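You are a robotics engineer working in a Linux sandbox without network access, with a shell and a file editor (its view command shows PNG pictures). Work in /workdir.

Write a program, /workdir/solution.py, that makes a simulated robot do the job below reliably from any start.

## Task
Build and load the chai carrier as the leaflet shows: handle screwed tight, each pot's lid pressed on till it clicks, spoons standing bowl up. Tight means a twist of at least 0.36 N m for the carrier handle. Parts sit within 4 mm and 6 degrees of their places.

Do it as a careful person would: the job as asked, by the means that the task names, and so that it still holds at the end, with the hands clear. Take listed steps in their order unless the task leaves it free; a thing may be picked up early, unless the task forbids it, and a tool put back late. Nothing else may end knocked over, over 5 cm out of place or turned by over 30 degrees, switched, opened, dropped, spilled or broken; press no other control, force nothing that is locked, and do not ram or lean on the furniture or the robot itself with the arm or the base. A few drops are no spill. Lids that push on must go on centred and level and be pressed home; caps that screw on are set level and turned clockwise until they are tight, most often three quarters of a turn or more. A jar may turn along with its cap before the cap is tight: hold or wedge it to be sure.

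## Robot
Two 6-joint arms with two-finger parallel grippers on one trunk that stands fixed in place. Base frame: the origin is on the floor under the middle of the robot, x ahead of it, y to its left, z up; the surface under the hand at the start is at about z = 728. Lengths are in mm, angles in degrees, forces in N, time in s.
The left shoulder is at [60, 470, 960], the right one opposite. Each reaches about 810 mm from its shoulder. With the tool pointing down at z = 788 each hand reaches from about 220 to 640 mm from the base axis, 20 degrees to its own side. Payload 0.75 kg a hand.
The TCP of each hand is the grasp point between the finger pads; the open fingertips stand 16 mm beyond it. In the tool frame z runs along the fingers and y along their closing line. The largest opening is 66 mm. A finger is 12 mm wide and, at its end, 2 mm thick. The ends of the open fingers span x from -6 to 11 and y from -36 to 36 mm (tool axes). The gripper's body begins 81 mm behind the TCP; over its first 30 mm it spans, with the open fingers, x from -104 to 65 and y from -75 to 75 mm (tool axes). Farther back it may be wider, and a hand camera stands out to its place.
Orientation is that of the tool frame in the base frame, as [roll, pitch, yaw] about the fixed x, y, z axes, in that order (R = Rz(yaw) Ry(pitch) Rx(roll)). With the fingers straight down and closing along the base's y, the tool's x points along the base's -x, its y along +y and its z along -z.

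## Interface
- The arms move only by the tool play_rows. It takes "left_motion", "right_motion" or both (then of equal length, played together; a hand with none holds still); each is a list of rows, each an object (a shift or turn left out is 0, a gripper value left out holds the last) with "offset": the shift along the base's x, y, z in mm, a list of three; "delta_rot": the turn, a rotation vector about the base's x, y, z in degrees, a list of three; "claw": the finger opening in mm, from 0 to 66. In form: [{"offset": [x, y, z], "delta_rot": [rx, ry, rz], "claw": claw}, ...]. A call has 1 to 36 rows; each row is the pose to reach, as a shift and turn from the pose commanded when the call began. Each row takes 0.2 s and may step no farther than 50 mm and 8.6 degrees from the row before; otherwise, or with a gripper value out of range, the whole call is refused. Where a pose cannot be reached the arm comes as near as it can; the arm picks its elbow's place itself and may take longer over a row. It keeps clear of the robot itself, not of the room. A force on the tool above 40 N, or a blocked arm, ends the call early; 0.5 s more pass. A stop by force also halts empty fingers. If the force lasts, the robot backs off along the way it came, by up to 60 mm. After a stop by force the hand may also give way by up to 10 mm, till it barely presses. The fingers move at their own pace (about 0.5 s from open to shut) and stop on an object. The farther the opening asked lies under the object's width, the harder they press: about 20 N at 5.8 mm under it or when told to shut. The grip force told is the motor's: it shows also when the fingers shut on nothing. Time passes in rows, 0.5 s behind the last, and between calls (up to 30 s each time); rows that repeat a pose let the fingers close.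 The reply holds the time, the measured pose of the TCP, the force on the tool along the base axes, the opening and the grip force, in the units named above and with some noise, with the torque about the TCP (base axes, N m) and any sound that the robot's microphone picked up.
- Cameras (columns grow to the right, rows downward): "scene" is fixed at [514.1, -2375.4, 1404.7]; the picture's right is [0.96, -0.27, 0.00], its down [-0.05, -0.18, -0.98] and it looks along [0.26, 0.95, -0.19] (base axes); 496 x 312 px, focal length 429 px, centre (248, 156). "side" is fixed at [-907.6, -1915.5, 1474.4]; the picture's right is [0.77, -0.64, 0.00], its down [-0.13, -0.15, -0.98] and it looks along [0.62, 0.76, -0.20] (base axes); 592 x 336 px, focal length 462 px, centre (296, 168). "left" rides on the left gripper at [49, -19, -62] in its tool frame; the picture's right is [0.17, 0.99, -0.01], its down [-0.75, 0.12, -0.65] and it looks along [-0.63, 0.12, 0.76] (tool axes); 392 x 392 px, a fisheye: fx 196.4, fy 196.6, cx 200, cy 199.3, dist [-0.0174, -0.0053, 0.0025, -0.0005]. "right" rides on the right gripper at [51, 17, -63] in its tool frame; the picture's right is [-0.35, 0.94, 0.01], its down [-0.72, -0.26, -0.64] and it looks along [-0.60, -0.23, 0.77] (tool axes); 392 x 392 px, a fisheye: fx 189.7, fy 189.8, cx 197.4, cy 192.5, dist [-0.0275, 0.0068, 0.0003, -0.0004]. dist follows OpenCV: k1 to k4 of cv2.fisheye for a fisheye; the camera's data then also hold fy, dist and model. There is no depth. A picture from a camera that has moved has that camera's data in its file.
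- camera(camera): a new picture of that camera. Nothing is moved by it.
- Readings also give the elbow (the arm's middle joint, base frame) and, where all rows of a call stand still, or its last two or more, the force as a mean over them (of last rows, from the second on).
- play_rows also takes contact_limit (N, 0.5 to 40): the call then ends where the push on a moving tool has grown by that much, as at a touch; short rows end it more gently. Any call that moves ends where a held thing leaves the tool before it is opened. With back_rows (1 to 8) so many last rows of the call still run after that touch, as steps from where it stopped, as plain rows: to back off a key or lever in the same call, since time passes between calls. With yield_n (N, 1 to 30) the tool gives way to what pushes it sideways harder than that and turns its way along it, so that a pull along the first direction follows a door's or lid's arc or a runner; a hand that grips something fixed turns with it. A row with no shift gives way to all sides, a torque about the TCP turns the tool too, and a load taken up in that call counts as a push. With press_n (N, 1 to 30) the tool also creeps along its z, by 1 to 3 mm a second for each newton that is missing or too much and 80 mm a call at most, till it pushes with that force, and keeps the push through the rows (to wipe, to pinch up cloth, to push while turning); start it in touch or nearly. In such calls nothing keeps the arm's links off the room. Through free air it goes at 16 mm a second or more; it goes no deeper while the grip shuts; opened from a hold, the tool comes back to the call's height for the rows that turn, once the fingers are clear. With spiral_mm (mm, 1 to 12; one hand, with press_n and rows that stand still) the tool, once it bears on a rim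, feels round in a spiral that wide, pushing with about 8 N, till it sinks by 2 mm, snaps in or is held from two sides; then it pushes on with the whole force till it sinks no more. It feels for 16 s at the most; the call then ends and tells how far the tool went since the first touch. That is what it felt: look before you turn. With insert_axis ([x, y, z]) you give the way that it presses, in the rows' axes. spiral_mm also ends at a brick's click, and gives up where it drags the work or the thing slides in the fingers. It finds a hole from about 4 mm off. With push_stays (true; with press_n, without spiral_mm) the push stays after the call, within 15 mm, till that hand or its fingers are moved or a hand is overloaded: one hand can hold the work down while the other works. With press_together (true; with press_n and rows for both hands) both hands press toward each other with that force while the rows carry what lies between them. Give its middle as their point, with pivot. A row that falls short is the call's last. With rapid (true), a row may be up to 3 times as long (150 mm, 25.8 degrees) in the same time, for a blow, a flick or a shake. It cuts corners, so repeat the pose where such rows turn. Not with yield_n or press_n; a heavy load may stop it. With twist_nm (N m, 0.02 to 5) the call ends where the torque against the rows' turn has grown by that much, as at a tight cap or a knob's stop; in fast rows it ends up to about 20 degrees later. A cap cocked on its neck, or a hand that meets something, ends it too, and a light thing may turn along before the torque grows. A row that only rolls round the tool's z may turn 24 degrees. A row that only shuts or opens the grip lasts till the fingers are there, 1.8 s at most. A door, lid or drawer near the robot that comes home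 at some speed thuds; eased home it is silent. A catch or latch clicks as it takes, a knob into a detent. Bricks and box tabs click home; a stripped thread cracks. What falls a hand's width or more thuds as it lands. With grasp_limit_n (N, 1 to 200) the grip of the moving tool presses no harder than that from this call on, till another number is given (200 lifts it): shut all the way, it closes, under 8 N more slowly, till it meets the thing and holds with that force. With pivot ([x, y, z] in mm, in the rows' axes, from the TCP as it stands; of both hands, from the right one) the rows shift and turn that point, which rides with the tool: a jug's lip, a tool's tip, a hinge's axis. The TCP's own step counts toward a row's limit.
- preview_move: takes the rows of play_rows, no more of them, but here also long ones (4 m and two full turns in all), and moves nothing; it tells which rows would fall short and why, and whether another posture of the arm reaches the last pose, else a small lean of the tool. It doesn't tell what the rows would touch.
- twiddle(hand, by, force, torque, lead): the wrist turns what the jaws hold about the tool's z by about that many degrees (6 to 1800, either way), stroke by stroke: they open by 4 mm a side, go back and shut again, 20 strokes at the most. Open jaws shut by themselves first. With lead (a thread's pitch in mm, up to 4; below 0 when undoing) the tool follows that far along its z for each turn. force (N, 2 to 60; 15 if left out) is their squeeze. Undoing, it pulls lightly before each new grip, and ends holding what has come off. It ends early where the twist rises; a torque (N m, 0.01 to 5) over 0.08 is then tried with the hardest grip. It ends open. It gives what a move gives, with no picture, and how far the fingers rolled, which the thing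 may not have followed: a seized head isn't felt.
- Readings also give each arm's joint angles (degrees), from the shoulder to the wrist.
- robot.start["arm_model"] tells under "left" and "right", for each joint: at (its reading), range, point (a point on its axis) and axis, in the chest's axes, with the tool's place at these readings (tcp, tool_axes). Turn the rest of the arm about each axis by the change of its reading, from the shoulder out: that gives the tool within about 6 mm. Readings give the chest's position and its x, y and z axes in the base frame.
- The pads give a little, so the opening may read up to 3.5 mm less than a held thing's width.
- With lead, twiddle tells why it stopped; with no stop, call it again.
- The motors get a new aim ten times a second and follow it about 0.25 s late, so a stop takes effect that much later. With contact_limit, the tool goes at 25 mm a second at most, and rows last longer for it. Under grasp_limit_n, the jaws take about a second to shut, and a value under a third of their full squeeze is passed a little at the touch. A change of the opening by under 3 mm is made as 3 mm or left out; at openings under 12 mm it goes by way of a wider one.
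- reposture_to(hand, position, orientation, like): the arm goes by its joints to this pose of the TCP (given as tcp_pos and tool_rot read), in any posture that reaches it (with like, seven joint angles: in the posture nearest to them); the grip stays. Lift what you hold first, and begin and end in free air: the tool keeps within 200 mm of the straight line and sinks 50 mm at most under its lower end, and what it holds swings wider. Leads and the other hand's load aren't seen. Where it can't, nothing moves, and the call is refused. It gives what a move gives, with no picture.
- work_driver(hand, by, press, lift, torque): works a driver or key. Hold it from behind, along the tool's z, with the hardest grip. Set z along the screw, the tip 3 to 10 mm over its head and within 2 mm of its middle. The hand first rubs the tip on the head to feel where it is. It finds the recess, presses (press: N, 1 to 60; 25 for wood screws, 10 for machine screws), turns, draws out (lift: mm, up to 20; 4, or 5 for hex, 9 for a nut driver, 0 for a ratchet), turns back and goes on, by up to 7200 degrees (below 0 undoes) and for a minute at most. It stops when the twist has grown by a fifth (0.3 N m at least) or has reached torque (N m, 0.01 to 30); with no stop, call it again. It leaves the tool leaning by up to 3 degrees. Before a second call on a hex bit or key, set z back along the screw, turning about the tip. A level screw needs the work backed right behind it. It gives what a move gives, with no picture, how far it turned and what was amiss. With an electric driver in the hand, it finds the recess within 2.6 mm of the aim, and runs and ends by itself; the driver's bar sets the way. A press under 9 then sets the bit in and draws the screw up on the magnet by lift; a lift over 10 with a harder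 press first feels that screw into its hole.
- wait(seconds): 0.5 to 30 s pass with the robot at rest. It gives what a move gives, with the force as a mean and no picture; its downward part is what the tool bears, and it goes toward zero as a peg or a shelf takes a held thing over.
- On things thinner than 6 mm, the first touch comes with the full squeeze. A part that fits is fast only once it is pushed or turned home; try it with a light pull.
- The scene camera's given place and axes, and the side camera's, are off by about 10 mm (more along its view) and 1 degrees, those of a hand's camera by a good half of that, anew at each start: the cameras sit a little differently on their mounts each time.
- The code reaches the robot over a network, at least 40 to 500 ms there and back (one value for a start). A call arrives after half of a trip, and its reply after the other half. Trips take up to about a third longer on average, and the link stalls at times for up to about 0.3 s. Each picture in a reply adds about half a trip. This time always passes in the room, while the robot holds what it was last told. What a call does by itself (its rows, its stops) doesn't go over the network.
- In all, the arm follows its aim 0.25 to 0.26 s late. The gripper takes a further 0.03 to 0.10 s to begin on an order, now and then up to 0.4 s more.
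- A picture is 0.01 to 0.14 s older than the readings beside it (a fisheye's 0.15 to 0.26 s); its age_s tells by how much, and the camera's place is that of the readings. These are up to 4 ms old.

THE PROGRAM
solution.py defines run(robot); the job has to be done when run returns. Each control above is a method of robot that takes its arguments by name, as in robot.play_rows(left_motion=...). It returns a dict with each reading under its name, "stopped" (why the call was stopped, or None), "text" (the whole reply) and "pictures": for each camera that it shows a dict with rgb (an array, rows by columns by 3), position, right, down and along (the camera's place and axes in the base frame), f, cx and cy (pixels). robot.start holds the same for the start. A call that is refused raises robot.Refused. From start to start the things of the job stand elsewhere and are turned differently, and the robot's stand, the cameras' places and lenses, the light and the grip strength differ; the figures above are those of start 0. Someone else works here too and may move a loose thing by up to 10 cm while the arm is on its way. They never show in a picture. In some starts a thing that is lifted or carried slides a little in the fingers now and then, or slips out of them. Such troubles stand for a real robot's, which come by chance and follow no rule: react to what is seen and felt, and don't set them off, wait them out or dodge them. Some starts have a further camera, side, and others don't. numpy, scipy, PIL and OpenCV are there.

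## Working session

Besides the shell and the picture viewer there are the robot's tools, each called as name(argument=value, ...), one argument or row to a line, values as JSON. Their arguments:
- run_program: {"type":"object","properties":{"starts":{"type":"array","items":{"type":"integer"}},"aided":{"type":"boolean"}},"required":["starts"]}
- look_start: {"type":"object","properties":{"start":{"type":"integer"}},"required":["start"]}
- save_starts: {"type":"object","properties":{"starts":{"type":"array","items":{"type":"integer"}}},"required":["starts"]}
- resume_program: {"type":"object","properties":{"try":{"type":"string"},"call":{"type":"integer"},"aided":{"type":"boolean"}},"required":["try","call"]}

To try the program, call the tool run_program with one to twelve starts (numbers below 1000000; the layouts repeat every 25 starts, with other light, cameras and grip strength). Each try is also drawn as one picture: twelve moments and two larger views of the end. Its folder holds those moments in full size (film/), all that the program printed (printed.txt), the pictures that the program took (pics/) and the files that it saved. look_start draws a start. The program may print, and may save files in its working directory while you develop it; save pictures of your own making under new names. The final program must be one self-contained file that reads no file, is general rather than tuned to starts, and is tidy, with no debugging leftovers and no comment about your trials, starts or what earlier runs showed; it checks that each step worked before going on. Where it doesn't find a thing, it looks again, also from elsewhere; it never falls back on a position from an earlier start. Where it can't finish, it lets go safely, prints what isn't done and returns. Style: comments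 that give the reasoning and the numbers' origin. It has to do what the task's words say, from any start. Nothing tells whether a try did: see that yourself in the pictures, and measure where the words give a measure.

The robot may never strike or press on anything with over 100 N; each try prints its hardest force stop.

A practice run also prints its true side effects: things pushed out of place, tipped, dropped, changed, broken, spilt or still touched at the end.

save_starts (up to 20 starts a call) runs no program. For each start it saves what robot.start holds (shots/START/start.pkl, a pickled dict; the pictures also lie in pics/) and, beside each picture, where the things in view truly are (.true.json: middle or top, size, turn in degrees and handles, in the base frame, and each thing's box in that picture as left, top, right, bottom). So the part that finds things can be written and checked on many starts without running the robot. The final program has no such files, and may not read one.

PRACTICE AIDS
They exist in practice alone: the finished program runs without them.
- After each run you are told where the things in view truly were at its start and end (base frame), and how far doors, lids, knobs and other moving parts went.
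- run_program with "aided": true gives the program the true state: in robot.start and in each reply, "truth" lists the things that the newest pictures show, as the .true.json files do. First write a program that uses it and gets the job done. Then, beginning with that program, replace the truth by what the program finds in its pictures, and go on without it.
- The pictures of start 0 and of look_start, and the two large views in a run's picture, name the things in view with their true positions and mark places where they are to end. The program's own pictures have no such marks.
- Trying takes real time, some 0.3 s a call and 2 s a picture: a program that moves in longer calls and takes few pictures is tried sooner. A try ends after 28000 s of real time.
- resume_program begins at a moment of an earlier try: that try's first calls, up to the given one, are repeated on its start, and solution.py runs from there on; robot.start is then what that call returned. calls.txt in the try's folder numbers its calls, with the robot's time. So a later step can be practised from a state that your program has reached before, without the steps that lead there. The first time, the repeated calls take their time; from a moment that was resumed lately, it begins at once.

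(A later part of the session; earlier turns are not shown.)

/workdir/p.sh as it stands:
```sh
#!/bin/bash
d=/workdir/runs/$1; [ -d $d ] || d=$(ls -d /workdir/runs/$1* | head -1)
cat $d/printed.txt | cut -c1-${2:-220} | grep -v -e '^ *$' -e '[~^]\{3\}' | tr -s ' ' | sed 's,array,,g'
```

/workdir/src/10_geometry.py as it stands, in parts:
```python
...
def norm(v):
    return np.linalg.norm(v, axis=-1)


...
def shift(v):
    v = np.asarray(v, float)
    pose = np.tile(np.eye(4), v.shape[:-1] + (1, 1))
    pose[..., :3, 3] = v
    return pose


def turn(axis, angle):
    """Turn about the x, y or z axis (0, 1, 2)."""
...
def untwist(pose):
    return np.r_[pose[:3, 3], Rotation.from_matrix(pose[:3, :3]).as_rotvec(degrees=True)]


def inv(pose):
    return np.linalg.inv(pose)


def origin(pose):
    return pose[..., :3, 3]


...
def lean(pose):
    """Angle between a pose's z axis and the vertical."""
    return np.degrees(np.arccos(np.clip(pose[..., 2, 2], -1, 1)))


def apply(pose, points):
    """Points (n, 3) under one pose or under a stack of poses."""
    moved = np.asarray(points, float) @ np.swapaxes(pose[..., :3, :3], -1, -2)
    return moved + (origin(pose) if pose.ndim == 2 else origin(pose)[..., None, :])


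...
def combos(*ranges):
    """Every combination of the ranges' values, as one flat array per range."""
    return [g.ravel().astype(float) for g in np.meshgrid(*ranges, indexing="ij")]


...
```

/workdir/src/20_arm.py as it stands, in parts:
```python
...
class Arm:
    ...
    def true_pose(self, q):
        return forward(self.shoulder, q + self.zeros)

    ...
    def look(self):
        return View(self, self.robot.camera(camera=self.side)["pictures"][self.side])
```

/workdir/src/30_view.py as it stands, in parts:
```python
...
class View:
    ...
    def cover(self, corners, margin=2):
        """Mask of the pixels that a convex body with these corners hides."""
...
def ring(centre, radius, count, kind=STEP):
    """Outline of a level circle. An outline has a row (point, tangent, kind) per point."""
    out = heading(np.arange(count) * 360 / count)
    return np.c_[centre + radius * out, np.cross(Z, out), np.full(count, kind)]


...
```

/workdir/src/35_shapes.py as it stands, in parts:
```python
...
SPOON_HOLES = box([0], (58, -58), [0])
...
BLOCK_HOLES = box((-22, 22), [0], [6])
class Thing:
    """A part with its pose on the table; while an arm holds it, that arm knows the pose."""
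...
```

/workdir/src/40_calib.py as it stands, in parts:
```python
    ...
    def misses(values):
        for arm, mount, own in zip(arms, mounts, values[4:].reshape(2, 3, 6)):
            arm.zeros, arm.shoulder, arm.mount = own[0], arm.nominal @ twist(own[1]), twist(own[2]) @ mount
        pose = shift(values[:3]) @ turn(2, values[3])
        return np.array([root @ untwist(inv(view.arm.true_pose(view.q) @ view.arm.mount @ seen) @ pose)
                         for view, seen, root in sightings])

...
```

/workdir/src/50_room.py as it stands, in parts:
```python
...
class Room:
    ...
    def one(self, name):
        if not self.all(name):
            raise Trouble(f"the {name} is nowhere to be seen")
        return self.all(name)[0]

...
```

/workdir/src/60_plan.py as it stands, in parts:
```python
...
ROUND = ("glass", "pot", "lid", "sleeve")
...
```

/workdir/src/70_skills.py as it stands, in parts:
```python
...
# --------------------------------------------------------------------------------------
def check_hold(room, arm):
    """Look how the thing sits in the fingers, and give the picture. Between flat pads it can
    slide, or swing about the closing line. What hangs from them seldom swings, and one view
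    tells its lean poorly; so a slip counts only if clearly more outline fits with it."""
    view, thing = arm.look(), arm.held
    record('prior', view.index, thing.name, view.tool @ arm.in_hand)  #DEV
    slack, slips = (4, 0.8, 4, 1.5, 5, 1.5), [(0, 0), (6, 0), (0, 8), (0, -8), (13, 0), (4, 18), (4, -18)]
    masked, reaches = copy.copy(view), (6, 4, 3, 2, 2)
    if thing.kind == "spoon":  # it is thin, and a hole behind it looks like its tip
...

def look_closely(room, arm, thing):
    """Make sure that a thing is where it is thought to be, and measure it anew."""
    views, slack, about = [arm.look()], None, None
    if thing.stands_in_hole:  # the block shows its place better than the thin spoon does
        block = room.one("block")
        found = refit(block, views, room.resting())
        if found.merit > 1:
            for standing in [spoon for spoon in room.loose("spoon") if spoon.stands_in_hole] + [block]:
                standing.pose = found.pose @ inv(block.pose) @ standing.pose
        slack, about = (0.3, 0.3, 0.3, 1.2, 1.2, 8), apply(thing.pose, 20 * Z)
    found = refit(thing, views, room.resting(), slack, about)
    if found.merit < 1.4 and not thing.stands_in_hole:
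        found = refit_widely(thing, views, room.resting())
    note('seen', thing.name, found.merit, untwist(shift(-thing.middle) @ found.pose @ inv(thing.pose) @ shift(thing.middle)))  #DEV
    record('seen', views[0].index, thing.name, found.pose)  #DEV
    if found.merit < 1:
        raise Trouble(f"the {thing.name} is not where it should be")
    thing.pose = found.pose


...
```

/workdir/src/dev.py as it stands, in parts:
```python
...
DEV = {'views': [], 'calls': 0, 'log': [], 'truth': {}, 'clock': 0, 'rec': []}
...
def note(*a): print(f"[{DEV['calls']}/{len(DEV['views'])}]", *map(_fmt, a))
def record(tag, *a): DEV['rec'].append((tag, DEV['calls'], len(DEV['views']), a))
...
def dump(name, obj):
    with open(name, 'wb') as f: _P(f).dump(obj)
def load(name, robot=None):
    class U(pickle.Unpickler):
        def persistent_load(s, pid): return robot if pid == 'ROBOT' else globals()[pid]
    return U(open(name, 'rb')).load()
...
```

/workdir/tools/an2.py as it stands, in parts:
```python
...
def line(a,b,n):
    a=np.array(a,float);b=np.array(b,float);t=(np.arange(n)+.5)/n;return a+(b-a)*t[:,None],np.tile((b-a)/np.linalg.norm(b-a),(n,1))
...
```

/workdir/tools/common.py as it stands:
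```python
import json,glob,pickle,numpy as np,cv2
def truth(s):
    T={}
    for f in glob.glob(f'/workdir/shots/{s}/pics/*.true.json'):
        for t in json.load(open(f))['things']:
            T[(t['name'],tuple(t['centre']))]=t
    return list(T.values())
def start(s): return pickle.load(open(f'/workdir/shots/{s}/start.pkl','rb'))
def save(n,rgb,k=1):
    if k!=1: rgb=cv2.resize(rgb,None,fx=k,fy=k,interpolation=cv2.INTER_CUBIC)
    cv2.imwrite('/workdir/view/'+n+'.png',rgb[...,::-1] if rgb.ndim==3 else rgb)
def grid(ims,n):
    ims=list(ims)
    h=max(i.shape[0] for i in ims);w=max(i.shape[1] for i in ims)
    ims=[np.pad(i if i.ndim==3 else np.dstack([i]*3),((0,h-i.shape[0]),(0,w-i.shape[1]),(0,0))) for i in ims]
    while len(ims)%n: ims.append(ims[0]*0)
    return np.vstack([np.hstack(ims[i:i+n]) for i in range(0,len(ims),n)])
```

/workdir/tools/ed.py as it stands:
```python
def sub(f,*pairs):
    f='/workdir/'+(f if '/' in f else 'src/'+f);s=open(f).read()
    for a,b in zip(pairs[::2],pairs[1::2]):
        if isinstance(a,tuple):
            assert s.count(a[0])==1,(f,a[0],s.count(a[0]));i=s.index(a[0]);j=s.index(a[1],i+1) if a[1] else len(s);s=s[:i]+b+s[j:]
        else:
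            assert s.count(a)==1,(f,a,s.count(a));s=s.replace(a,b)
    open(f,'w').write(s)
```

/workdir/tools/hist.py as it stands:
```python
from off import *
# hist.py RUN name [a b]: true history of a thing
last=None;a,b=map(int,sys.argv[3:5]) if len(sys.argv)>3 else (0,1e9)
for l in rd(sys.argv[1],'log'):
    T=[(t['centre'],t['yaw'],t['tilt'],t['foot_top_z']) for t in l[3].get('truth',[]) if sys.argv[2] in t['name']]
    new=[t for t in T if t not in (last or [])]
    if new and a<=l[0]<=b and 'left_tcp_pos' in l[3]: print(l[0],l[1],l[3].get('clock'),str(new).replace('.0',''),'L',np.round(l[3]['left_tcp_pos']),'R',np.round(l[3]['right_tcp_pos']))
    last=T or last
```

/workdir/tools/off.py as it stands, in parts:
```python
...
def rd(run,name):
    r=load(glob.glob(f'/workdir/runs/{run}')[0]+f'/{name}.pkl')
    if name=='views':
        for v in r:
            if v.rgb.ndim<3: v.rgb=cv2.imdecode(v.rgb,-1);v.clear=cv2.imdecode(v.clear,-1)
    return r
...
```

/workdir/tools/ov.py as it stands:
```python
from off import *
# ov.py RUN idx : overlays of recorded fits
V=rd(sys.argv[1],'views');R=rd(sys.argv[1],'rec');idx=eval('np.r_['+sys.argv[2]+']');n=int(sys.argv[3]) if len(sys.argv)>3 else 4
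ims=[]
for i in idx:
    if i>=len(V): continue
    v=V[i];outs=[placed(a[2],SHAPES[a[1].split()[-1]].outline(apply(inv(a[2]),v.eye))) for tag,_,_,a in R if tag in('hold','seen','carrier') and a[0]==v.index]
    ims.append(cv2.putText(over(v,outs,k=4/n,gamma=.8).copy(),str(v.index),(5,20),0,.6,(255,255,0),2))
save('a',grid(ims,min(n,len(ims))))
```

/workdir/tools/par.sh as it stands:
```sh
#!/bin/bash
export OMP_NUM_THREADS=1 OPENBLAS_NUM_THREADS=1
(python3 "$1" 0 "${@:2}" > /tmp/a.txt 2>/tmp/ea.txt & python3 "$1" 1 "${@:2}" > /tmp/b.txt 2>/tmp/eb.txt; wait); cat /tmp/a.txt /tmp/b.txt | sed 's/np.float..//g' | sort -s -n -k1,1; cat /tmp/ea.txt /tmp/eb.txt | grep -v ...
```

View /workdir/view/a.png

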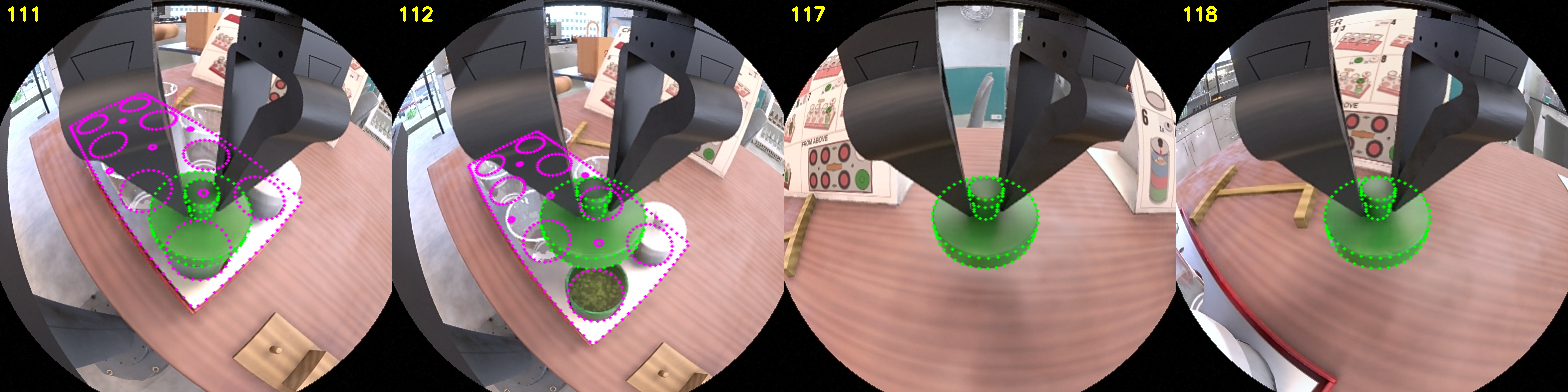

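```bash
cd /workdir/tools; cat > /tmp/a.py <<'E'
from off import *
L=rd('038_start9','log')
for l in L[692:701]:
    r=l[3];print(l[0],l[1],r.get('stopped'),np.round(r['right_tcp_pos'],1),r['right_wrist_force'],np.round(l[2].get('right_motion',[{'offset':[0,0,0]}])[-1]['offset'],1))
print(L[697][3]['text'][:700]);print({k:v for k,v in L[697][3].items() if k not in('text','truth') and not k.startswith(('left','right'))})
L=rd('038_start3','log')
for l in L[634:642]+L[645:653]:
    r=l[3];print(l[0],l[1],r.get('stopped'),np.round(r['right_tcp_pos'],1),r['right_wrist_force'],np.round(l[2].get('right_motion',[{'offset':[0,0,0]}])[-1]['offset'],1))
E
PYTHONPATH=. python3 /tmp/a.py
```

```text
Traceback (most recent call last):
  File "/tmp/a.py", line 1, in <module>
    from off import *
  File "/workdir/tools/off.py", line 2, in <module>
    from common import *
  File "/workdir/tools/common.py", line 1, in <module>
    import json,glob,pickle,numpy as np,cv2
ModuleNotFoundError: No module named 'cv2'
```

```bash
cd /workdir/tools; cp /tmp/a.py x.py; python3 x.py
```

```text
693 play_rows None [ 323.4 -115.6  831.1] [-7.0, -9.6, 0.6] [3.3 4.1 3.7]
694 play_rows None [ 325.7 -112.9  827.4] [-0.3, -0.9, 15.2] [ -2.9  -3.8 -17.3]
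695 play_rows None [ 326.2 -112.6  826.2] [1.3, -0.4, 20.0] [-2.6 -3.5 -8.1]
696 play_rows None [ 327.  -112.8  825.6] [2.1, 2.8, 27.9] [-2.7 -3.6 -8. ]
697 play_rows None [ 326.8 -112.5  824.2] [1.0, 1.9, 31.5] [-2.8 -3.7 -7.9]
698 play_rows None [ 326.5 -112.7  823.5] [4.5, 5.5, 36.9] [-2.9 -3.8 -7.8]
699 play_rows None [ 334.7 -103.1  840.4] [2.5, 2.6, -5.6] [10.9 14.6 31.8]
700 play_rows None [336.5 -96.4 884.3] [2.8, 4.9, -6.5] [-1.7  4.1 42.7]
701 play_rows None [335.1 -98.5 882.2] [3.9, 5.0, 2.5] [ -1.7  -4.3 -18.5]
clock: 1277.8
left_tcp_pos: [365.1, 407.7, 1012.1]
left_tool_rot: [178.7, 11.3, 165.4]
left_wrist_force: [9.5, -3.0, 0.9]
left_torque: [-0.01, -0.3, -0.03]
left_gripper_width: 60.0
left_grip_force: 0.0
left_joint angles: [12.1, -15.5, 0.0, 116.5, -0.9, 67.7, -2.2]
left_elbow: [37.9, 475.0, 1265.0]
right_tcp_pos: [326.5, -112.7, 823.5]
right_tool_rot: [179.8, 0.9, -126.7]
right_wrist_force: [4.5, 5.5, 36.9]
right_torque: [-0.18, 0.77, 0.02]
right_gripper_width: 15.7
right_grip_force: 32.9
right_joint angles: [53.2, 28.7, 0.0, 96.1, 0.3, 54.3, -0.4]
right_elbow: [178.2, -312.8, 1194.9]
right joints allow a turn about the tool's z of: [170.0, -170.0]
chest position: [-0.2, 0.2, 959.9]
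chest axe
{'stopped': None, 'clock': 1277.8, 'chest position': [-0.2, 0.2, 959.9], 'chest axes': [[1.0, 0.0, 0.0003], [0.0, 1.0, -0.0002], [-0.0003, 0.0002, 1.0]], 'head pan, tilt': [-0.9, 58.4]}
635 play_rows None [414.1 -99.2 843.9] [7.9, 10.0, -2.8] [ 0.9 -0.6  0.2]
636 play_rows None [415.9 -97.7 838.4] [-4.7, -7.4, 12.0] [ -3.3  -3.3 -36.4]
637 play_rows None [415.9 -97.7 838.2] [-1.3, -0.9, 19.7] [ -3.3  -3.8 -11. ]
638 play_rows None [416.  -97.8 837.3] [1.4, 0.0, 25.5] [ -3.5  -3.9 -10.9]
639 play_rows None [416.2 -98.  836.8] [0.3, -2.0, 29.9] [ -3.6  -4.1 -10.7]
640 play_rows None [416.2 -98.1 836.3] [1.3, -0.4, 37.2] [ -3.7  -4.3 -10.5]
641 play_rows None [415.8 -98.1 836.5] [-5.0, -6.9, 9.8] [14.1 16.1 43.1]
642 play_rows None [414.8 -99.6 855.4] [-0.3, -0.9, -6.7] [ 5.9  4.  49.7]
646 play_rows None [416.5 -98.2 836.2] [1.3, 0.6, 12.1] [  0.    0.2 -13.4]
647 play_rows None [417.  -98.2 835.8] [3.9, 4.0, 23.7] [ -3.3  -3.8 -11. ]
648 play_rows None [417.5 -98.2 835.6] [6.7, 6.9, 32.0] [ -3.5  -4.  -10.9]
649 play_rows stopped in row 2 (right hand): the force on the tool passed its limit at 42 N (the readings are from after the stop); the commanded pose is now the measured one [417.4 -98.3 835.1] [-1.4, -0.3, 2.0] [ -3.6  -4.1 -10.7]
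650 play_rows None [417.8 -99.5 834. ] [3.9, 4.3, 26.1] [-13.1 -14.8 -44.2]
651 play_rows None [ 417.3 -100.1  833.2] [4.4, 5.6, 36.9] [ -3.6  -4.1 -10.6]
652 play_rows None [416.8 -99.2 833.8] [-5.3, -5.9, -0.7] [16.8 19.  54.8]
653 play_rows None [ 412.9 -100.   848.2] [-1.8, 0.0, -8.0] [-1.7  0.7 29. ]
```

```bash
cd /workdir/tools; cat > x.py <<'E'
from off import *
np.set_printoptions(precision=2,suppress=True,linewidth=220,floatmode='fixed',sign=' ')
for s in (0,3,5,9):
    d=f'038_start{s}';R=[r for r in rd(d,'rec') if r[0]=='follow'];_,room=rd(d,'ck_0');A={a.side:a for a in room.arms}
    for p,r in zip(R,R[1:]):
        side,q0,path,q1,aim,sense,known,res,held=r[3];a=A[side]
        d0=origin(a.true_pose(path[-1]))-origin(a.true_pose(q0))
        if held and held.split()[-1] in('glass','lid') and -15<d0[2]<-8.5 and norm(d0[:2])<3 and len(path)>3:
            e=origin(a.true_pose(q1))-origin(a.true_pose(path[-1]));T=turn(2,-q1[0])[:3,:3]
            print(s,r[1],held[-3:],np.round(T@-d0,1)[:2],np.round(T@e,1),''.join('-0+'[int(x)+1] for x in p[3][5]),''.join('-0+'[int(x)+1] for x in sense),(path[-1]-q0)[[1,2,4]],(q1-path[-1])[[1,2,4]])
E
python3 x.py
```

```text
0 400 ass [ 0.10 -0.10] [-0.50  0.20 -0.70] +-++-- ++++-- [ 0.87  0.38 -1.09] [ 0.17 -0.21  0.41]
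0 425 ass [ 0.80  1.10] [-0.90  1.30 -2.00] +-++-- -+++-- [ 0.50  1.15 -1.64] [-0.08  0.56 -0.45]
0 448 ass [-0.00  0.20] [ 0.40 -0.10  0.40] ----+- -++--+ [ 1.09  0.38 -1.31] [-0.24  0.44 -0.69]
0 474 ass [ 0.30  0.20] [-0.40  0.10 -0.80] +-++-- ++++-- [ 1.00  0.48 -1.52] [-0.00  0.21 -0.30]
0 505 ass [ 0.10 -0.30] [-1.40 -0.60 -0.40] ----+- +++--+ [ 1.15  0.37 -0.95] [-0.15  0.28 -0.14]
0 568 ass [-0.30  0.00] [ 0.50  0.00 -0.20] +++-++ +++--+ [ 0.86  0.48 -1.52] [ 0.13 -0.13  0.07]
0 662 lid [ 0.50 -0.10] [ 3.40 -0.80  9.20] -++--+ -++--+ [ 1.56  0.48 -1.70] [-0.88 -0.33  0.30]
0 674 lid [ 0.00 -0.20] [ 2.80 -2.50 10.70] -+--+- -++--+ [ 1.48  0.62 -1.89] [-1.04 -0.31  0.58]
0 685 lid [-0.50  0.20] [ 2.80 -0.80  9.50] ++---+ +++--+ [ 1.50  0.31 -1.57] [-0.92 -0.13  0.47]
0 722 lid [-0.10 -0.10] [ 2.20 -0.10  3.70] -++--- -++--- [ 1.45  0.50 -1.90] [-0.34 -0.24  0.07]
3 399 ass [ 0.50  0.40] [ 0.40 -0.20  0.80] -+-+-- -+++-- [ 0.75  0.59 -1.31] [ 0.01 -0.18  0.18]
3 425 ass [-0.40 -0.40] [-0.10  0.40 -0.90] +--++- ++++-- [ 0.76  0.46 -1.08] [ 0.03  0.13 -0.15]
3 449 ass [-0.40 -0.20] [-0.30  0.30 -1.20] -+-++- -++--+ [ 0.87  0.56 -1.58] [ 0.21 -0.21  0.28]
3 474 ass [ 0.10 -0.30] [ 0.30  0.50 -0.60] ++++-- ++++-- [ 1.03  0.54 -1.66] [ 0.11 -0.02 -0.11]
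3 504 ass [-0.50  0.50] [ 0.70  1.10  0.30] +-++-+ ++++-+ [ 0.93  0.46 -1.48] [ 0.16 -0.36  0.31]
3 533 ass [ 1.40  2.00] [-1.00  0.60 -2.70] +-++-- +++--+ [ 1.20  0.56 -1.19] [ 0.13  0.39 -0.47]
3 636 lid [ 0.80  0.30] [ 3.10 -0.20  9.50] +-+--+ +++--+ [ 1.43  0.64 -1.79] [-0.89 -0.29  0.20]
3 646 lid [-0.20  0.30] [ 2.70 -0.80  8.90] +++--+ +++--+ [ 1.21  0.68 -1.99] [-0.70 -0.57  0.69]
3 658 lid [-0.20  0.10] [ 1.60 -0.80  6.00] -+-++- -++--+ [ 1.44  0.41 -1.63] [-0.67 -0.00 -0.05]
3 668 lid [ 0.20 -0.30] [ 1.90 -1.10  7.50] +++--+ +++--+ [ 1.40  0.44 -1.53] [-0.82 -0.01  0.01]
3 684 lid [-0.30 -1.00] [ 2.10 -2.60  8.80] -+-++- -+++-+ [ 1.28  0.65 -1.95] [-0.79 -0.37  0.50]
3 697 lid [ 0.30  0.30] [ 1.50  0.40  5.90] ++--++ +++--+ [ 1.22  0.67 -1.80] [-0.52 -0.27  0.35]
3 736 lid [-0.30 -0.30] [-0.50  0.60  2.80] +-+--+ ++++-+ [ 1.23  0.75 -2.02] [-0.29 -0.05  0.40]
3 756 lid [-0.00  0.20] [ 0.10  0.60  1.60] +---++ -+++-+ [ 1.24  0.99 -2.51] [-0.18 -0.04  0.17]
5 446 ass [-0.10 -0.30] [ 0.20 -0.40  0.40] ++++-- ++++-- [ 0.86  0.36 -1.16] [-0.00 -0.05  0.08]
5 473 ass [-0.20  0.40] [-2.00  1.20 -1.30] ++--++ +++--+ [ 0.84  0.59 -1.58] [-0.09  0.39 -0.05]
5 497 ass [ 0.20  0.10] [-0.40 -1.00  0.10] -+---- -++--+ [ 1.22  0.51 -1.34] [-0.06 -0.01 -0.01]
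5 527 ass [ 2.20 -1.40] [-0.70  0.60 -0.50] +----+ ++++-- [ 0.86  0.83 -1.26] [-0.13  0.33 -0.29]
5 550 ass [ 0.70 -0.60] [-0.60  1.20  1.20] --+--+ +++--+ [ 1.71  0.36 -1.03] [-0.22 -0.05  0.31]
5 621 lid [ 0.00  1.30] [ 2.00  0.70  9.40] +-+-++ +++--- [ 0.92  0.84 -1.69] [-0.63 -0.43  0.35]
9 431 ass [-0.30 -0.50] [-0.10 -0.60 -0.70] -+++-- -+++-- [ 0.95  0.66 -1.58] [-0.04  0.20 -0.30]
9 461 ass [-0.20  0.00] [ 0.40  0.00 -1.00] -++--+ -++--+ [ 1.02  0.35 -1.33] [ 0.19 -0.12 -0.01]
9 491 ass [-0.50 -0.30] [-0.90 -0.10 -0.30] --+--+ +++--+ [ 1.14  0.09 -1.01] [-0.19  0.43 -0.38]
9 523 ass [-0.70 -0.70] [-0.80 -0.60 -1.40] --+-++ -+++-- [ 1.22  0.40 -1.72] [ 0.08  0.18 -0.14]
9 550 ass [ 0.60  0.60] [-0.50 -0.10  0.30] -+---+ -++--+ [ 0.84  0.52 -1.24] [-0.26  0.41 -0.38]
9 578 ass [-0.10 -0.70] [-1.10  0.40  0.50] ++--++ +++--+ [ 1.00  0.52 -1.61] [-0.27  0.36 -0.19]
9 676 lid [-0.30 -0.20] [ 1.10  0.50  3.60] ++--++ +++--+ [ 1.24  0.66 -2.07] [-0.17 -0.45  0.60]
9 694 lid [-0.00 -0.30] [ 3.50 -0.50  9.30] -+---+ -++--+ [ 1.52  0.30 -1.60] [-1.01 -0.35  0.34]
9 897 lid [ 0.20 -0.50] [ 1.30  0.00  3.30] -+++-+ ++++-- [ 1.40  0.45 -1.77] [-0.28 -0.24  0.26]
```

```bash
cd /workdir/tools; ../p.sh 038_start9 220 | grep -A60 'CHECKPOINT 17' | grep -v MOVED | cut -c1-250 | head -30; python3 hist.py 038_start9 'carrier base' 970 1000 | cut -c1-140; python3 hist.py 038_start5 'carrier base' 700 1000 | cut -c1-140; ../p.sh 038_start3 400 | grep 'robot says.*reach' | head -1
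```

```text
[950/163] CHECKPOINT 17 clock 1747.2
[950/163] PLAN rest left True 2.2 0.36 0.0 [-89. -21.5 19. ] [407.6 256.3 721.9]
[956/164] seen rest 1.85 [ 0.3 -0.7 -0.4 0. 0. 0.1]
[961/164] at [ 0.8 0.5 1.6 -0.8 0.5 0.1]
[962/164] width 10.8 [ 1. -1.9 1.8 -0.3 0.2 0.1]
[964/165] hold rest 0.77 77 [ 0.7 0.2 -0.9 -0.2 -1.1 -0.1] 10.8
[968/166] hold rest 0.85 73 [ 0.5 0.3 1.9 0.7 -0.6 1.2] 10.8
[969/166] put [ 2.3 1.2 -1.7]
[972/167] seen rest 1.76 [ 1.6 -3. -0.9 0. -0. 1. ]
[974/168] carrier 0.83 281 [-0.4 -0.4 1. 0.2 0.1 0. ]
[978/168] robot says {'right hand out of reach, approached as far as the arm can': "row 2 (row 2: the arm would meet the robot's body; short by 23.0 mm and 2.0 degrees)"}
Trouble with the carrier and the plate's rest back in their places: the right arm was stopped on its way: row 2 (row 2: the arm would meet the robot's body; short by 23.0 mm and 2.0 degrees).
[978/168] TROUBLE at put_back>travel
[985/169] carrier 0.26 292 [ 3.6 -7.7 -0.5 0. 0.1 0.2]
[995/174] looked again []
[995/174] PLAN rest left True 2.35 0.01 0.0 [-89. -21.5 19. ] [421.1 269.6 721.9]
[999/175] seen rest 1.68 [ 0.2 -0.5 0.3 -0. 0. 0.6]
[1005/175] at [ 1.1 -0.4 1.4 0.6 0.4 -0.3]
[1006/175] width 10.9 [ 0.7 1.9 1.3 0.1 0.3 -0.2]
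[1008/176] hold rest 0.83 77 [-0.6 0.3 -0.1 -0.2 -1.4 0.5] 10.8
[1010/177] hold rest 0.84 78 [-0. 0.1 0.2 -0. -0.3 -0.1] 10.8
[1012/177] put [ 1.5 -1. -1.1]
[1015/178] seen rest 1.47 [ 1.9 -3. -0.6 0. -0. 1.2]
[1017/179] carrier 0.88 267 [-0.2 0.2 0.7 0.2 -0. 0.1]
977 play_rows 1807.9 [([364, 32, 751], -96, 0, [723, 779])] L [ 365.  406. 1007.] R [306. -20. 828.]
978 play_rows 1809.1 [([361, 36, 751], -97, 0, [723, 779])] L [ 365.  406. 1007.] R [286.  -1. 814.]
723 play_rows 1188.7 [([563, 142, 759], -93, 0, [731, 787])] L [476. 133. 766.] R [ 360. -406. 1009.]
724 play_rows 1191.7 [([626, 134, 759], -80, 0, [731, 787])] L [535. 106. 768.] R [ 360. -406. 1009.]
[827/141] robot says {'left hand out of reach, approached as far as the arm can': "row 18 (row 18: the arm would meet the robot's body; short by 9.0 mm and 2.0 degrees)"}
```

```bash
cd /workdir/tools; ../p.sh 038_start9 170 | grep -A32 'CHECKPOINT 2 ' | grep -v MOVED | cut -c1-170; ../p.sh 038_start9 170 | grep -B8 -A6 '^Trouble with glass 1' ; python3 hist.py 038_start9 '' 164 172 | cut -c1-200;  python3 ov.py 038_start9 49,52,53 3
```

```text
[131/46] CHECKPOINT 2 clock 280.3
[138/48] tow gap 21.7
[138/48] PLAN rest left True 2.2 0.02 0.0 [-89. -21.5 19. ] [551.7 55.8 721.9]
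[142/49] seen rest 1.86 [-0.3 0.7 -0. -0. -0. 0.2]
[144/49] at [ 0.5 -0.4 -0.6 -0. -0.1 -0.3]
[145/49] width 10.8 [ 0.8 -0.6 -0.5 0.1 0. -0.2]
[147/50] hold rest 0.76 80 [ 0.4 0.2 0. -0.1 -1.6 0.2] 10.8
[148/50] PLAN plate right True 0.38 7.0 7.0 [126.2 0. 4.8] [356.6 10.4 762.9]
[152/51] seen plate 1.9 [-0.1 -0.3 0.3 0. 0. -0.1]
[154/51] at [ 0.1 -0.6 -0.5 0.1 -0.1 -0. ]
[155/51] width 27.1 [ 0.1 -0.5 -0.3 0.1 -0.1 -0. ]
[157/51] towed [ 0.5 -5.4 -2.5 0.3 -0.3 1.3] [([370.0, 8.0, 751.0], -96.0, 0)] [([315.0, -440.0, 735.0], -116.0, 91)]
[161/52] carrier 0.93 258 [ 0.6 1.5 1.9 -0.1 0. -0.6]
[165/53] hold rest 0.78 84 [ 0.7 0. -0.5 -0.1 2.4 -0.5] 10.8
[167/53] put [ 4.4 -2.7 9.3]
Trouble with the carrier within reach: something is in the way of the rest.
[168/53] TROUBLE at bring_near>put_down
While clearing the left hand: the rest cannot be placed as it is held.
While clearing the left hand: the rest cannot be placed as it is held.
[176/54] carrier 0.89 333 [-0.5 -0.3 1.3 0.1 0.1 0.8]
[176/54] looked again []
[176/54] tow gap 24.85
[176/54] CHECKPOINT 3 clock 386.6
[176/54] PLAN handle right True 7.15 2.9 91.0 [ 0. 10. 87.3] [366.2 9.2 769.2]
[181/55] seen handle 1.74 [ 0. 1.1 -1.5 2.6 1.8 0.3]
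[185/55] at [ 0.6 -1. -0.7 -0. 0.3 -0.3]
[186/55] width 9.0 [ 0.7 -1.3 -0.5 -0. 0.3 -0.3]
[188/56] hold handle 0.76 93 [ 0.4 0.2 -1.7 0. 2.1 -0.5] 9.0
[191/57] hold handle 0.89 89 [-0.4 0.6 -2.4 -0.3 2. 0.9] 9.0
[191/57] carrier 0.88 69 [-0.4 0.4 1.1 -0.1 0. 0. ]
[196/57] over [-0.8 -0.3 3.7]
[197/57] enter 1.0 [ 0.6 0.5 -2.5] [-10.8 -8.6 9.7]
[198/57] enter 1.8 [-0.3 0.8 -2.9] [ 7.1 8.3 -7. ]
[383/60] stroke 130.14 [-1.4 1.3 1.2] [-8.4 12.5 -7.6] [-24. -31. 2.] 19.6 32.5 [([370.0, 8.0, 835.0], 180.0, 0)] [([370.0, 8.0, 751.0], -95.0, 0)]
[388/61] bar 1.79 [-0.3 -0.6 40.9] -179.76 [([370.0, 8.0, 835.0], 180.0, 0)]
[388/61] CHECKPOINT 5 clock 718.9
[388/61] PLAN glass right True 0.86 28.0 27.98 [ 2.1 0.8 73.2] [404. -44.6 727. ]
[395/62] seen glass 2.21 [ 0.4 -0.3 0.3 0. -0. -0. ]
[399/62] at [1.4 0.1 0.8 0.1 0.2 0. ]
[400/62] width 50.8 [ 0.6 -0.1 0.8 -0. -0. 0. ]
[402/63] hold glass 0.75 85 [ 5.1 0.2 7.7 0.4 -19.9 -0.1] 52.4
Trouble with glass 1 in its hole: the glass cannot be placed as it is held.
[402/63] TROUBLE at insert>fetch>best_place
[404/64] hold glass 0.76 86 [ 0. -0.1 0.1 0. 0. -0. ] 52.4
[406/64] put [-0.9 0.6 0.4]
[409/65] seen glass 2.04 [-1.1 0.1 0.2 0. 0. -0. ]
[412/66] carrier 0.91 322 [ 0.2 -1.2 0.8 0.1 0.1 0.2]
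[419/69] looked again []
164 play_rows 363.1 [([370, 8, 751], -95, 0, [723, 779]), ([370, 8, 763], 85, 0, [762, 765])] L [497. 122. 763.] R [ 362. -413. 1011.]
```

View /workdir/view/a.png

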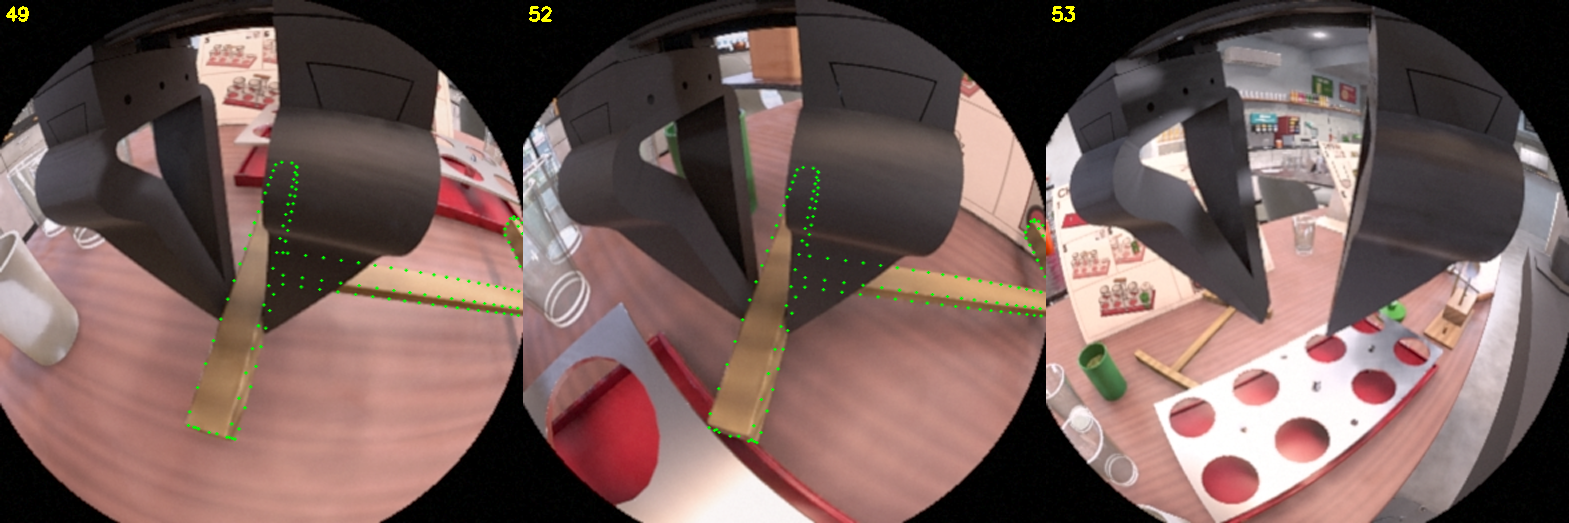

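```bash
cd /workdir/tools; python3 hist.py 038_start9 'glass' 396 408 | cut -c1-140; cd ..; for s in 037_start2 038_start{0,3,4,5,6,9}; do ./p.sh $s 170 | grep '] hold' | sed 's/[][]/ /g' | awk -v s=$s '{n=NF; if ($(n-2)>3||$(n-2)<-3||$(n-4)>3||$(n-4)<-3||$(n-6)>3||$(n-6)<-3) print s,$0}'; done
```

```text
400 play_rows 751.1 [([689, -280, 765], -16, 0, [723, 808])] L [ 365.  410. 1012.] R [ 691. -280.  793.]
401 play_rows 753.2 [([698, -278, 806], -18, 20, [753, 860])] L [ 365.  410. 1012.] R [ 691. -282.  843.]
403 play_rows 758.2 [([489, -154, 782], 9, 1, [739, 825])] L [ 365.  410. 1012.] R [ 493. -150.  820.]
405 play_rows 760.2 [([489, -153, 770], 9, 1, [727, 813])] L [ 365.  410. 1012.] R [ 493. -150.  807.]
406 play_rows 761.6 [([490, -152, 766], 9, 1, [723, 809])] L [ 365.  410. 1012.] R [ 494. -149.  803.]
407 play_rows 763.8 [([490, -153, 765], 9, 0, [723, 808])] L [ 365.  410. 1012.] R [ 494. -149.  803.]
037_start2  682/129  hold glass 0.73 88   0.8 -0.5 -4.3 0. 0. 0.   49.8
037_start2  815/153  hold green lid 0.8 79   2.6 -0.2 4.2 0. -0. -0.   14.7
038_start0  101/41  hold sleeve 0.92 48  -0.7 -0.7 1.7 1.2 4.1 0.7  19.5
038_start0  121/44  hold plate 0.47 179  -3.9 0.1 -0.1 0.2 9.7 -0.2  47.2
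038_start0  123/45  hold plate 0.69 185   0. -0. -0.1 -0.3 12.4 -0.1  47.2
038_start0  498/79  hold glass 0.74 83  10. -0.9 8.3 0.5 -6. -0.6  53.6
038_start0  669/110  hold white lid 0.78 76  -1. 0. -1.8 1. 4.7 -0.4  15.4
038_start0  681/111  hold white lid 0.8 76  -1.3 0.3 0.9 0.7 4.8 -0.3  15.4
038_start3  656/111  hold white lid 0.74 76   5.2 0.1 -0.1 -0. -7.9 0.   14.9
038_start4  199/61  hold handle 0.86 82  -1. -0.5 3.2 0.1 -2.1 -0.4  9.0
038_start4  202/62  hold handle 0.57 120  -10.2 0.1 8.6 -0.4 1. -0.4  9.0
038_start6  176/56  hold handle 0.74 43   4.3 0.1 7.7 -0.1 0.2 0.1  9.0
038_start6  179/57  hold handle 0.74 42   -7.2 -0.4 -2.1 0.1 -21.5 -1.   9.1
038_start9  402/63  hold glass 0.75 85   5.1 0.2 7.7 0.4 -19.9 -0.1  52.4
038_start9  702/113  hold green lid 0.87 70  -1.5 0. -1.3 -0.3 9.6 0.   14.8
```

```bash
cd /workdir/tools; python3 hist.py 038_start0 'ring plate' 117 135 | cut -c1-100; ../p.sh 038_start0 150 | grep -A16 'CHECKPOINT 1 ';  python3 hist.py 038_start0 'glass' 494 500 | cut -c1-140; ../p.sh 038_start0 150 | grep -A8 '^.487/77. PLAN'
```

```text
119 play_rows 282.9 [([339, -1, 746], 93, 0, [744, 748])] L [297.  -4. 753.] R [ 357. -415. 1012.]
120 play_rows 284.9 [([337, 0, 763], 93, 13, [744, 782])] L [296.  -3. 779.] R [ 357. -415. 1012.]
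122 play_rows 290.4 [([552, 24, 787], 79, 12, [769, 806])] L [512.  32. 802.] R [ 357. -415. 1012.]
124 play_rows 292.9 [([554, 22, 781], 79, 1, [778, 785])] L [513.  33. 786.] R [ 357. -415. 1012.]
125 play_rows 294.2 [([554, 21, 783], 79, 2, [778, 787])] L [513.  32. 789.] R [ 357. -415. 1012.]
126 play_rows 295.5 [([554, 21, 783], 79, 4, [776, 789])] L [513.  32. 790.] R [ 357. -415. 1012.]
127 play_rows 296.9 [([555, 21, 785], 79, 4, [777, 792])] L [514.  32. 792.] R [ 357. -415. 1012.]
129 play_rows 300.3 [([555, 22, 772], 79, 5, [763, 780])] L [513.  32. 779.] R [ 357. -415. 1012.]
130 play_rows 302.0 [([556, 21, 769], 79, 0, [767, 771])] L [515.  31. 773.] R [ 357. -415. 1012.]
131 play_rows 303.5 [([556, 21, 769], 79, 0, [767, 770])] L [515.  30. 772.] R [ 357. -415. 1012.]
[111/42] CHECKPOINT 1 clock 263.2
[111/42] PLAN plate left True 1.6 14.0 14.0 [ -0. -39. 4.9] [553.3 29.3 765.6]
[116/43] seen plate 1.93 [-0.1 0.4 -0.2 -0. 0. 0. ]
[118/43] at [-0.4 -1. -0.5 -0. 0. -0.1]
[119/43] width 47.2 [-0.8 -2.1 0.1 0.3 -0.1 -0.1]
[121/44] hold plate 0.47 179 [-3.9 0.1 -0.1 0.2 9.7 -0.2] 47.2
[123/45] hold plate 0.69 185 [ 0. -0. -0.1 -0.3 12.4 -0.1] 47.2
[123/45] carrier 0.75 159 [ 2.4 1.7 -1. -0.2 0. -0.3]
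[128/45] over [-0.7 0.2 1.9]
[129/45] enter 1.0 [ -1.3 1.1 -11. ] [-9.4 12.6 3.2]
[130/45] down True [ 0.1 -0.2 0.9] [(([-0.2, 1. ]), 39.0, 0)]
[133/46] carrier 0.9 297 [-0. -0.2 -0.3 -0.2 -0.1 0.2]
[133/46] INSPECT plate 1.81 1.81 0.77 [-0. 0. 0.] 0.24 [(([-0.2, 1. ]), 39.0, 0)]
[133/46] CHECKPOINT 2 clock 305.7
[138/48] tow gap 25.72
[138/48] PLAN rest left True 2.08 0.02 0.0 [-89. 26.5 19. ] [479.7 157.3 726.5]
[142/49] seen rest 1.97 [-0.5 0.4 -0.5 0. 0. -0.1]
496 play_rows 992.6 [([764, 326, 771], -45, 0, [728, 814])] L [767. 333. 805.] R [ 356. -416. 1012.]
497 play_rows 994.9 [([763, 325, 806], -48, 6, [760, 852])] L [766. 333. 853.] R [ 356. -416. 1012.]
499 play_rows 1000.7 [([505, 172, 910], -123, 5, [864, 956])] L [508. 161. 958.] R [ 356. -416. 1012.]
500 play_rows 1004.2 [([417, 136, 827], -149, 0, [784, 869])] L [418. 128. 875.] R [ 356. -416. 1012.]
[487/77] PLAN glass left True 1.81 41.98 42.0 [ 1.7 -0.6 73.7] [413.5 139.7 731.2]
[492/78] seen glass 2.12 [ 1.4 -0.1 0.1 -0. 0. 0. ]
[495/78] at [ 0.1 -0.3 0.2 0.2 0.1 0.3]
[496/78] width 52.1 [-0.3 -0.5 0.5 -0.1 -0. -0. ]
[498/79] hold glass 0.74 83 [10. -0.9 8.3 0.5 -6. -0.6] 53.6
[501/80] hold glass 0.77 86 [ 1.8 0.1 -2.1 0.4 -1.1 -0.2] 52.9
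[501/80] carrier 0.62 328 [ 0.7 -0.1 0.9 0. -0.1 0.1]
[504/80] over [-0.1 -0.4 3.5]
[505/80] enter 1.0 [-1.5 0.1 -7.4] [-3.5 0.9 2.2]
```

```bash
cd /workdir/tools; cat > hb.py <<'E'
# collect hold cases: (run, view, name, prior pose, logged result, truth)
from off import *
C=[]
for d in sys.argv[2:]:
    V=rd(d,'views');R=rd(d,'rec')
    P={a[0]:a for t,_,_,a in R if t=='prior'}
    for t,_,_,a in R:
        if t=='hold':
            v=V[a[0]];th=Thing(a[1],a[2]);T=[x for x in v.truth if x['name'].endswith(th.kind)]
            T=min(T,key=lambda x:norm(th.middle-x['centre']),default=None)
            if T and norm(th.middle-T['centre'])>40: T=None
            C.append((d,v,a[1],P[a[0]][2],a[2],T))
dump(sys.argv[1],C);print(len(C))
import collections
E=collections.defaultdict(list)
for d,v,n,p,r,T in C:
    if T:
        th=Thing(n,r);c=apply(r,th.shape.corners);E[th.kind].append(np.r_[(c.min(0)+c.max(0))/2-T['centre'],lean(r)-T['tilt']])
        if abs(E[th.kind][-1][3])>2.2: print(d,v.index,n,E[th.kind][-1],T['tilt'])
for k,e in E.items(): print(k,len(e),np.mean(e,0),np.std(e,0))
E
python3 hb.py /tmp/holds.pkl 038_start{0,3,5,6,9}
```

```text
190
038_start0 40 sleeve [-2.04  8.79 -3.97  2.98] 1
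038_start0 43 plate [ 0.76  5.15  1.07 -2.94] 13
038_start0 128 spoon [ 0.91  4.03 -4.4  -7.66] 9
038_start0 129 spoon [  1.64   2.98  -6.05 -15.02] 17
038_start0 130 spoon [  1.48   3.    -5.9  -17.  ] 18
038_start3 109 white lid [-4.92 -0.17  0.24 -4.77] 5
038_start3 110 white lid [-6.02  0.32 -2.55 -3.1 ] 11
038_start3 111 white lid [ -7.01  -0.39  -0.03 -16.62] 17
038_start3 112 white lid [ -7.24   0.1   -0.65 -12.75] 13
038_start3 113 white lid [ -6.34  -0.53  -0.06 -12.82] 13
038_start3 114 white lid [ -6.27   0.37  -0.1  -13.78] 14
038_start6 55 handle [ 13.5    4.71  -0.62 -14.08] 106
038_start6 56 handle [-14.88  13.9  -17.83   7.72] 14
sleeve 14 [-1.62  1.19 -1.5   0.41] [2.05 3.47 1.04 0.75]
plate 10 [-1.95  1.96 -0.83 -0.06] [1.92 2.67 1.08 1.01]
handle 10 [-2.84  2.44 -2.39 -0.84] [6.78 7.39 5.22 5.07]
glass 52 [-2.86  1.37 -1.27 -0.22] [1.97 3.17 1.04 0.48]
pot 22 [-2.19  1.38 -2.58  0.03] [1.85 3.1  1.35 0.42]
lid 35 [-2.8   1.15 -0.93 -1.68] [2.07 2.08 0.93 4.59]
spoon 19 [-1.74  1.38 -2.06 -2.3 ] [2.49 2.36 1.81 5.08]
rest 5 [ 0.31  2.74 -0.46  0.34] [0.96 2.26 1.07 0.75]
```

```bash
cd /workdir/tools; cat > e.py <<'E'
from ed import sub
sub('70_skills.py',('def check_hold(room, arm):','def look_closely'),'''# Between flat pads a thing can slide down, or swing about the closing line. A swing that is
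# tried may be off by half the step to the next; a spoon's thin tip needs the finest steps.
SLIPS = np.c_[tuple(combos((0, 6, 13), (0, 7, -7, 15, -15, 24, -24)))]
SPOON_SLIPS = np.c_[tuple(combos([0], np.arange(-21, 22, 1.5)))]


def pose_in_fingers(view, thing, guess):
    """The best Fit of a held thing. One view tells a lean poorly, and things seldom slip; so
    a slip counts only if clearly more of the outline fits with it, and less of it misses."""
    pads = view.tool @ shift([2.5, 0, 10 * (thing.kind not in ROUND)])
    slips, slack, reaches = SLIPS, (4, 0.8, 4, 1.5, 5, 1.5), (6, 4, 3, 2, 2)
    if thing.kind == "spoon":
        slips, slack, reaches = SPOON_SLIPS, (0.7, 0.7, 0.7, 0.7, 1, 10), (3, 2, 2)

    def fitted(slide, swing, slack, toll):
        start = shift(-slide * Z) @ pads @ turn(1, swing) @ inv(pads) @ guess
        fit = Fit(thing.shape.outline, start, [view], slack, reaches, about=pads)
        return (fit.share - LL) * fit.count - toll, fit

    toll = TOLL[thing.kind]
    fits = [fitted(0, 0, (2, 0.8, 2, 0.1, 0.1, 0.1) if thing.kind in ROUND else slack, 0)]
    fits += [fitted(slide, swing, slack, toll + 0.15 * (slide + abs(swing))) for slide, swing in slips]
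    return max(fits, key=lambda pair: pair[0])[1]


def check_hold(room, arm):
    """Look how the thing sits in the fingers, and give the picture."""
    view, thing = arm.look(), arm.held
    record('prior', view.index, thing.name, view.tool @ arm.in_hand)  #DEV
    masked = copy.copy(view)
    if thing.kind == "spoon":  # a hole behind it looks like its tip
        for hole in [*apply(room.one("block").pose, BLOCK_HOLES + 30 * Z), *apply(room.one("plate").pose, SPOON_HOLES)]:
            masked.clear = masked.clear & 1 - view.cover(ring(hole, 4.5, 8)[:, :3], 1)
    fit = pose_in_fingers(masked, thing, view.tool @ arm.in_hand)
    note('hold', thing.name, fit.share, fit.count, untwist(inv(view.tool) @ fit.pose @ inv(arm.in_hand)), arm.width)  #DEV
    if fit.share > 0.4:
        arm.in_hand = inv(view.tool) @ fit.pose
    thing.pose = view.tool @ arm.in_hand
    record('hold', view.index, thing.name, thing.pose)  #DEV
    return view


''')
E
python3 e.py; cat > hb2.py <<'E'
from off import *
import collections
C=load('/tmp/holds.pkl');rng=np.random.default_rng(0)
TOLL=collections.defaultdict(lambda:0);LL=0.5
ALL=[];_F=Fit
class Fit(_F):
    def __init__(s,*a,**k): super().__init__(*a,**k);ALL.append((s.share,s.count,s.pose))
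rooms={};out=[]
for d,v,n,p,r,T in C[int(sys.argv[1])::2]:
    th=Thing(n,r)
    if th.kind=='spoon':
        if d not in rooms: rooms[d]=rd(d,'ck_15')[1]
        room=rooms[d]
        for hole in [*apply(room.one("block").pose, BLOCK_HOLES + 30 * Z), *apply(room.one("plate").pose, SPOON_HOLES)]:
            v.clear = v.clear & 1 - v.cover(ring(hole, 4.5, 8)[:, :3], 1)
    good=T is None or abs(lean(r)-T['tilt'])<2.2
    pads=v.tool@shift([2.5,0,10*(th.kind not in ROUND)])
    for k in range(3 if good else 1):
        g=p if k==0 else shift(rng.uniform(0,10)*Z*(th.kind!='spoon')*(k-1))@pads@turn(1,rng.uniform(-20,20))@inv(pads)@r
        ALL.clear();pose_in_fingers(v,th,g);out.append((d,v.index,th.kind,k,good,r,T and T['tilt'],list(ALL)))
pickle.dump(out,open(f'/tmp/hb{sys.argv[1]}.pkl','wb'))
E
time ./par.sh hb2.py
cat > hb3.py <<'E'
from off import *
O=sum([pickle.load(open(f'/tmp/hb{i}.pkl','rb')) for i in (0,1)],[])
def pick(o,LL,toll,per):
    S=SPOON_SLIPS if o[2]=='spoon' else SLIPS
    t=np.r_[0,toll+per*np.abs(S).sum(1)];sc=np.array([(s-LL)*c for s,c,_ in o[7]])-t;return o[7][sc.argmax()][2]
for kind in ('sleeve','plate','handle','glass','pot','lid','spoon','rest'):
    print(kind,sum(o[2]==kind and o[3]==0 and o[4] for o in O))
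    for LL in (0.3,0.55):
        row=''
        for toll,per in ((2,.1),(4,.15),(7,.1),(10,.15)):
            e=[[norm((origin(pick(o,LL,toll,per))-origin(o[5]))[:2]) for o in O if o[2]==kind and o[4] and (o[3]>0)==k] for k in (0,1)]
            bad=[round(lean(pick(o,LL,toll,per))-o[6]) for o in O if o[2]==kind and not o[4]]
            row+=f' | {toll}: fp{np.sum(np.array(e[0])>2)} fn{np.sum(np.array(e[1])>3)} {bad}'
        print('  ',LL,row)
E
python3 hb3.py
```

```text
NameError: name 'TOLL' is not defined
Traceback (most recent call last):
  File "/workdir/tools/hb2.py", line 20, in <module>
    ALL.clear();pose_in_fingers(v,th,g);out.append((d,v.index,th.kind,k,good,r,T and T['tilt'],list(ALL)))
  File "/workdir/src/70_skills.py", line 23, in pose_in_fingers
    toll = TOLL[thing.kind]
NameError: name 'TOLL' is not defined
real	0m0.447s
user	0m0.603s
sys	0m0.232s
Traceback (most recent call last):
  File "/workdir/tools/hb3.py", line 2, in <module>
    O=sum([pickle.load(open(f'/tmp/hb{i}.pkl','rb')) for i in (0,1)],[])
                       ~~~~^^^^^^^^^^^^^^^^^^^^^^^^
FileNotFoundError: [Errno 2] No such file or directory: '/tmp/hb0.pkl'
```

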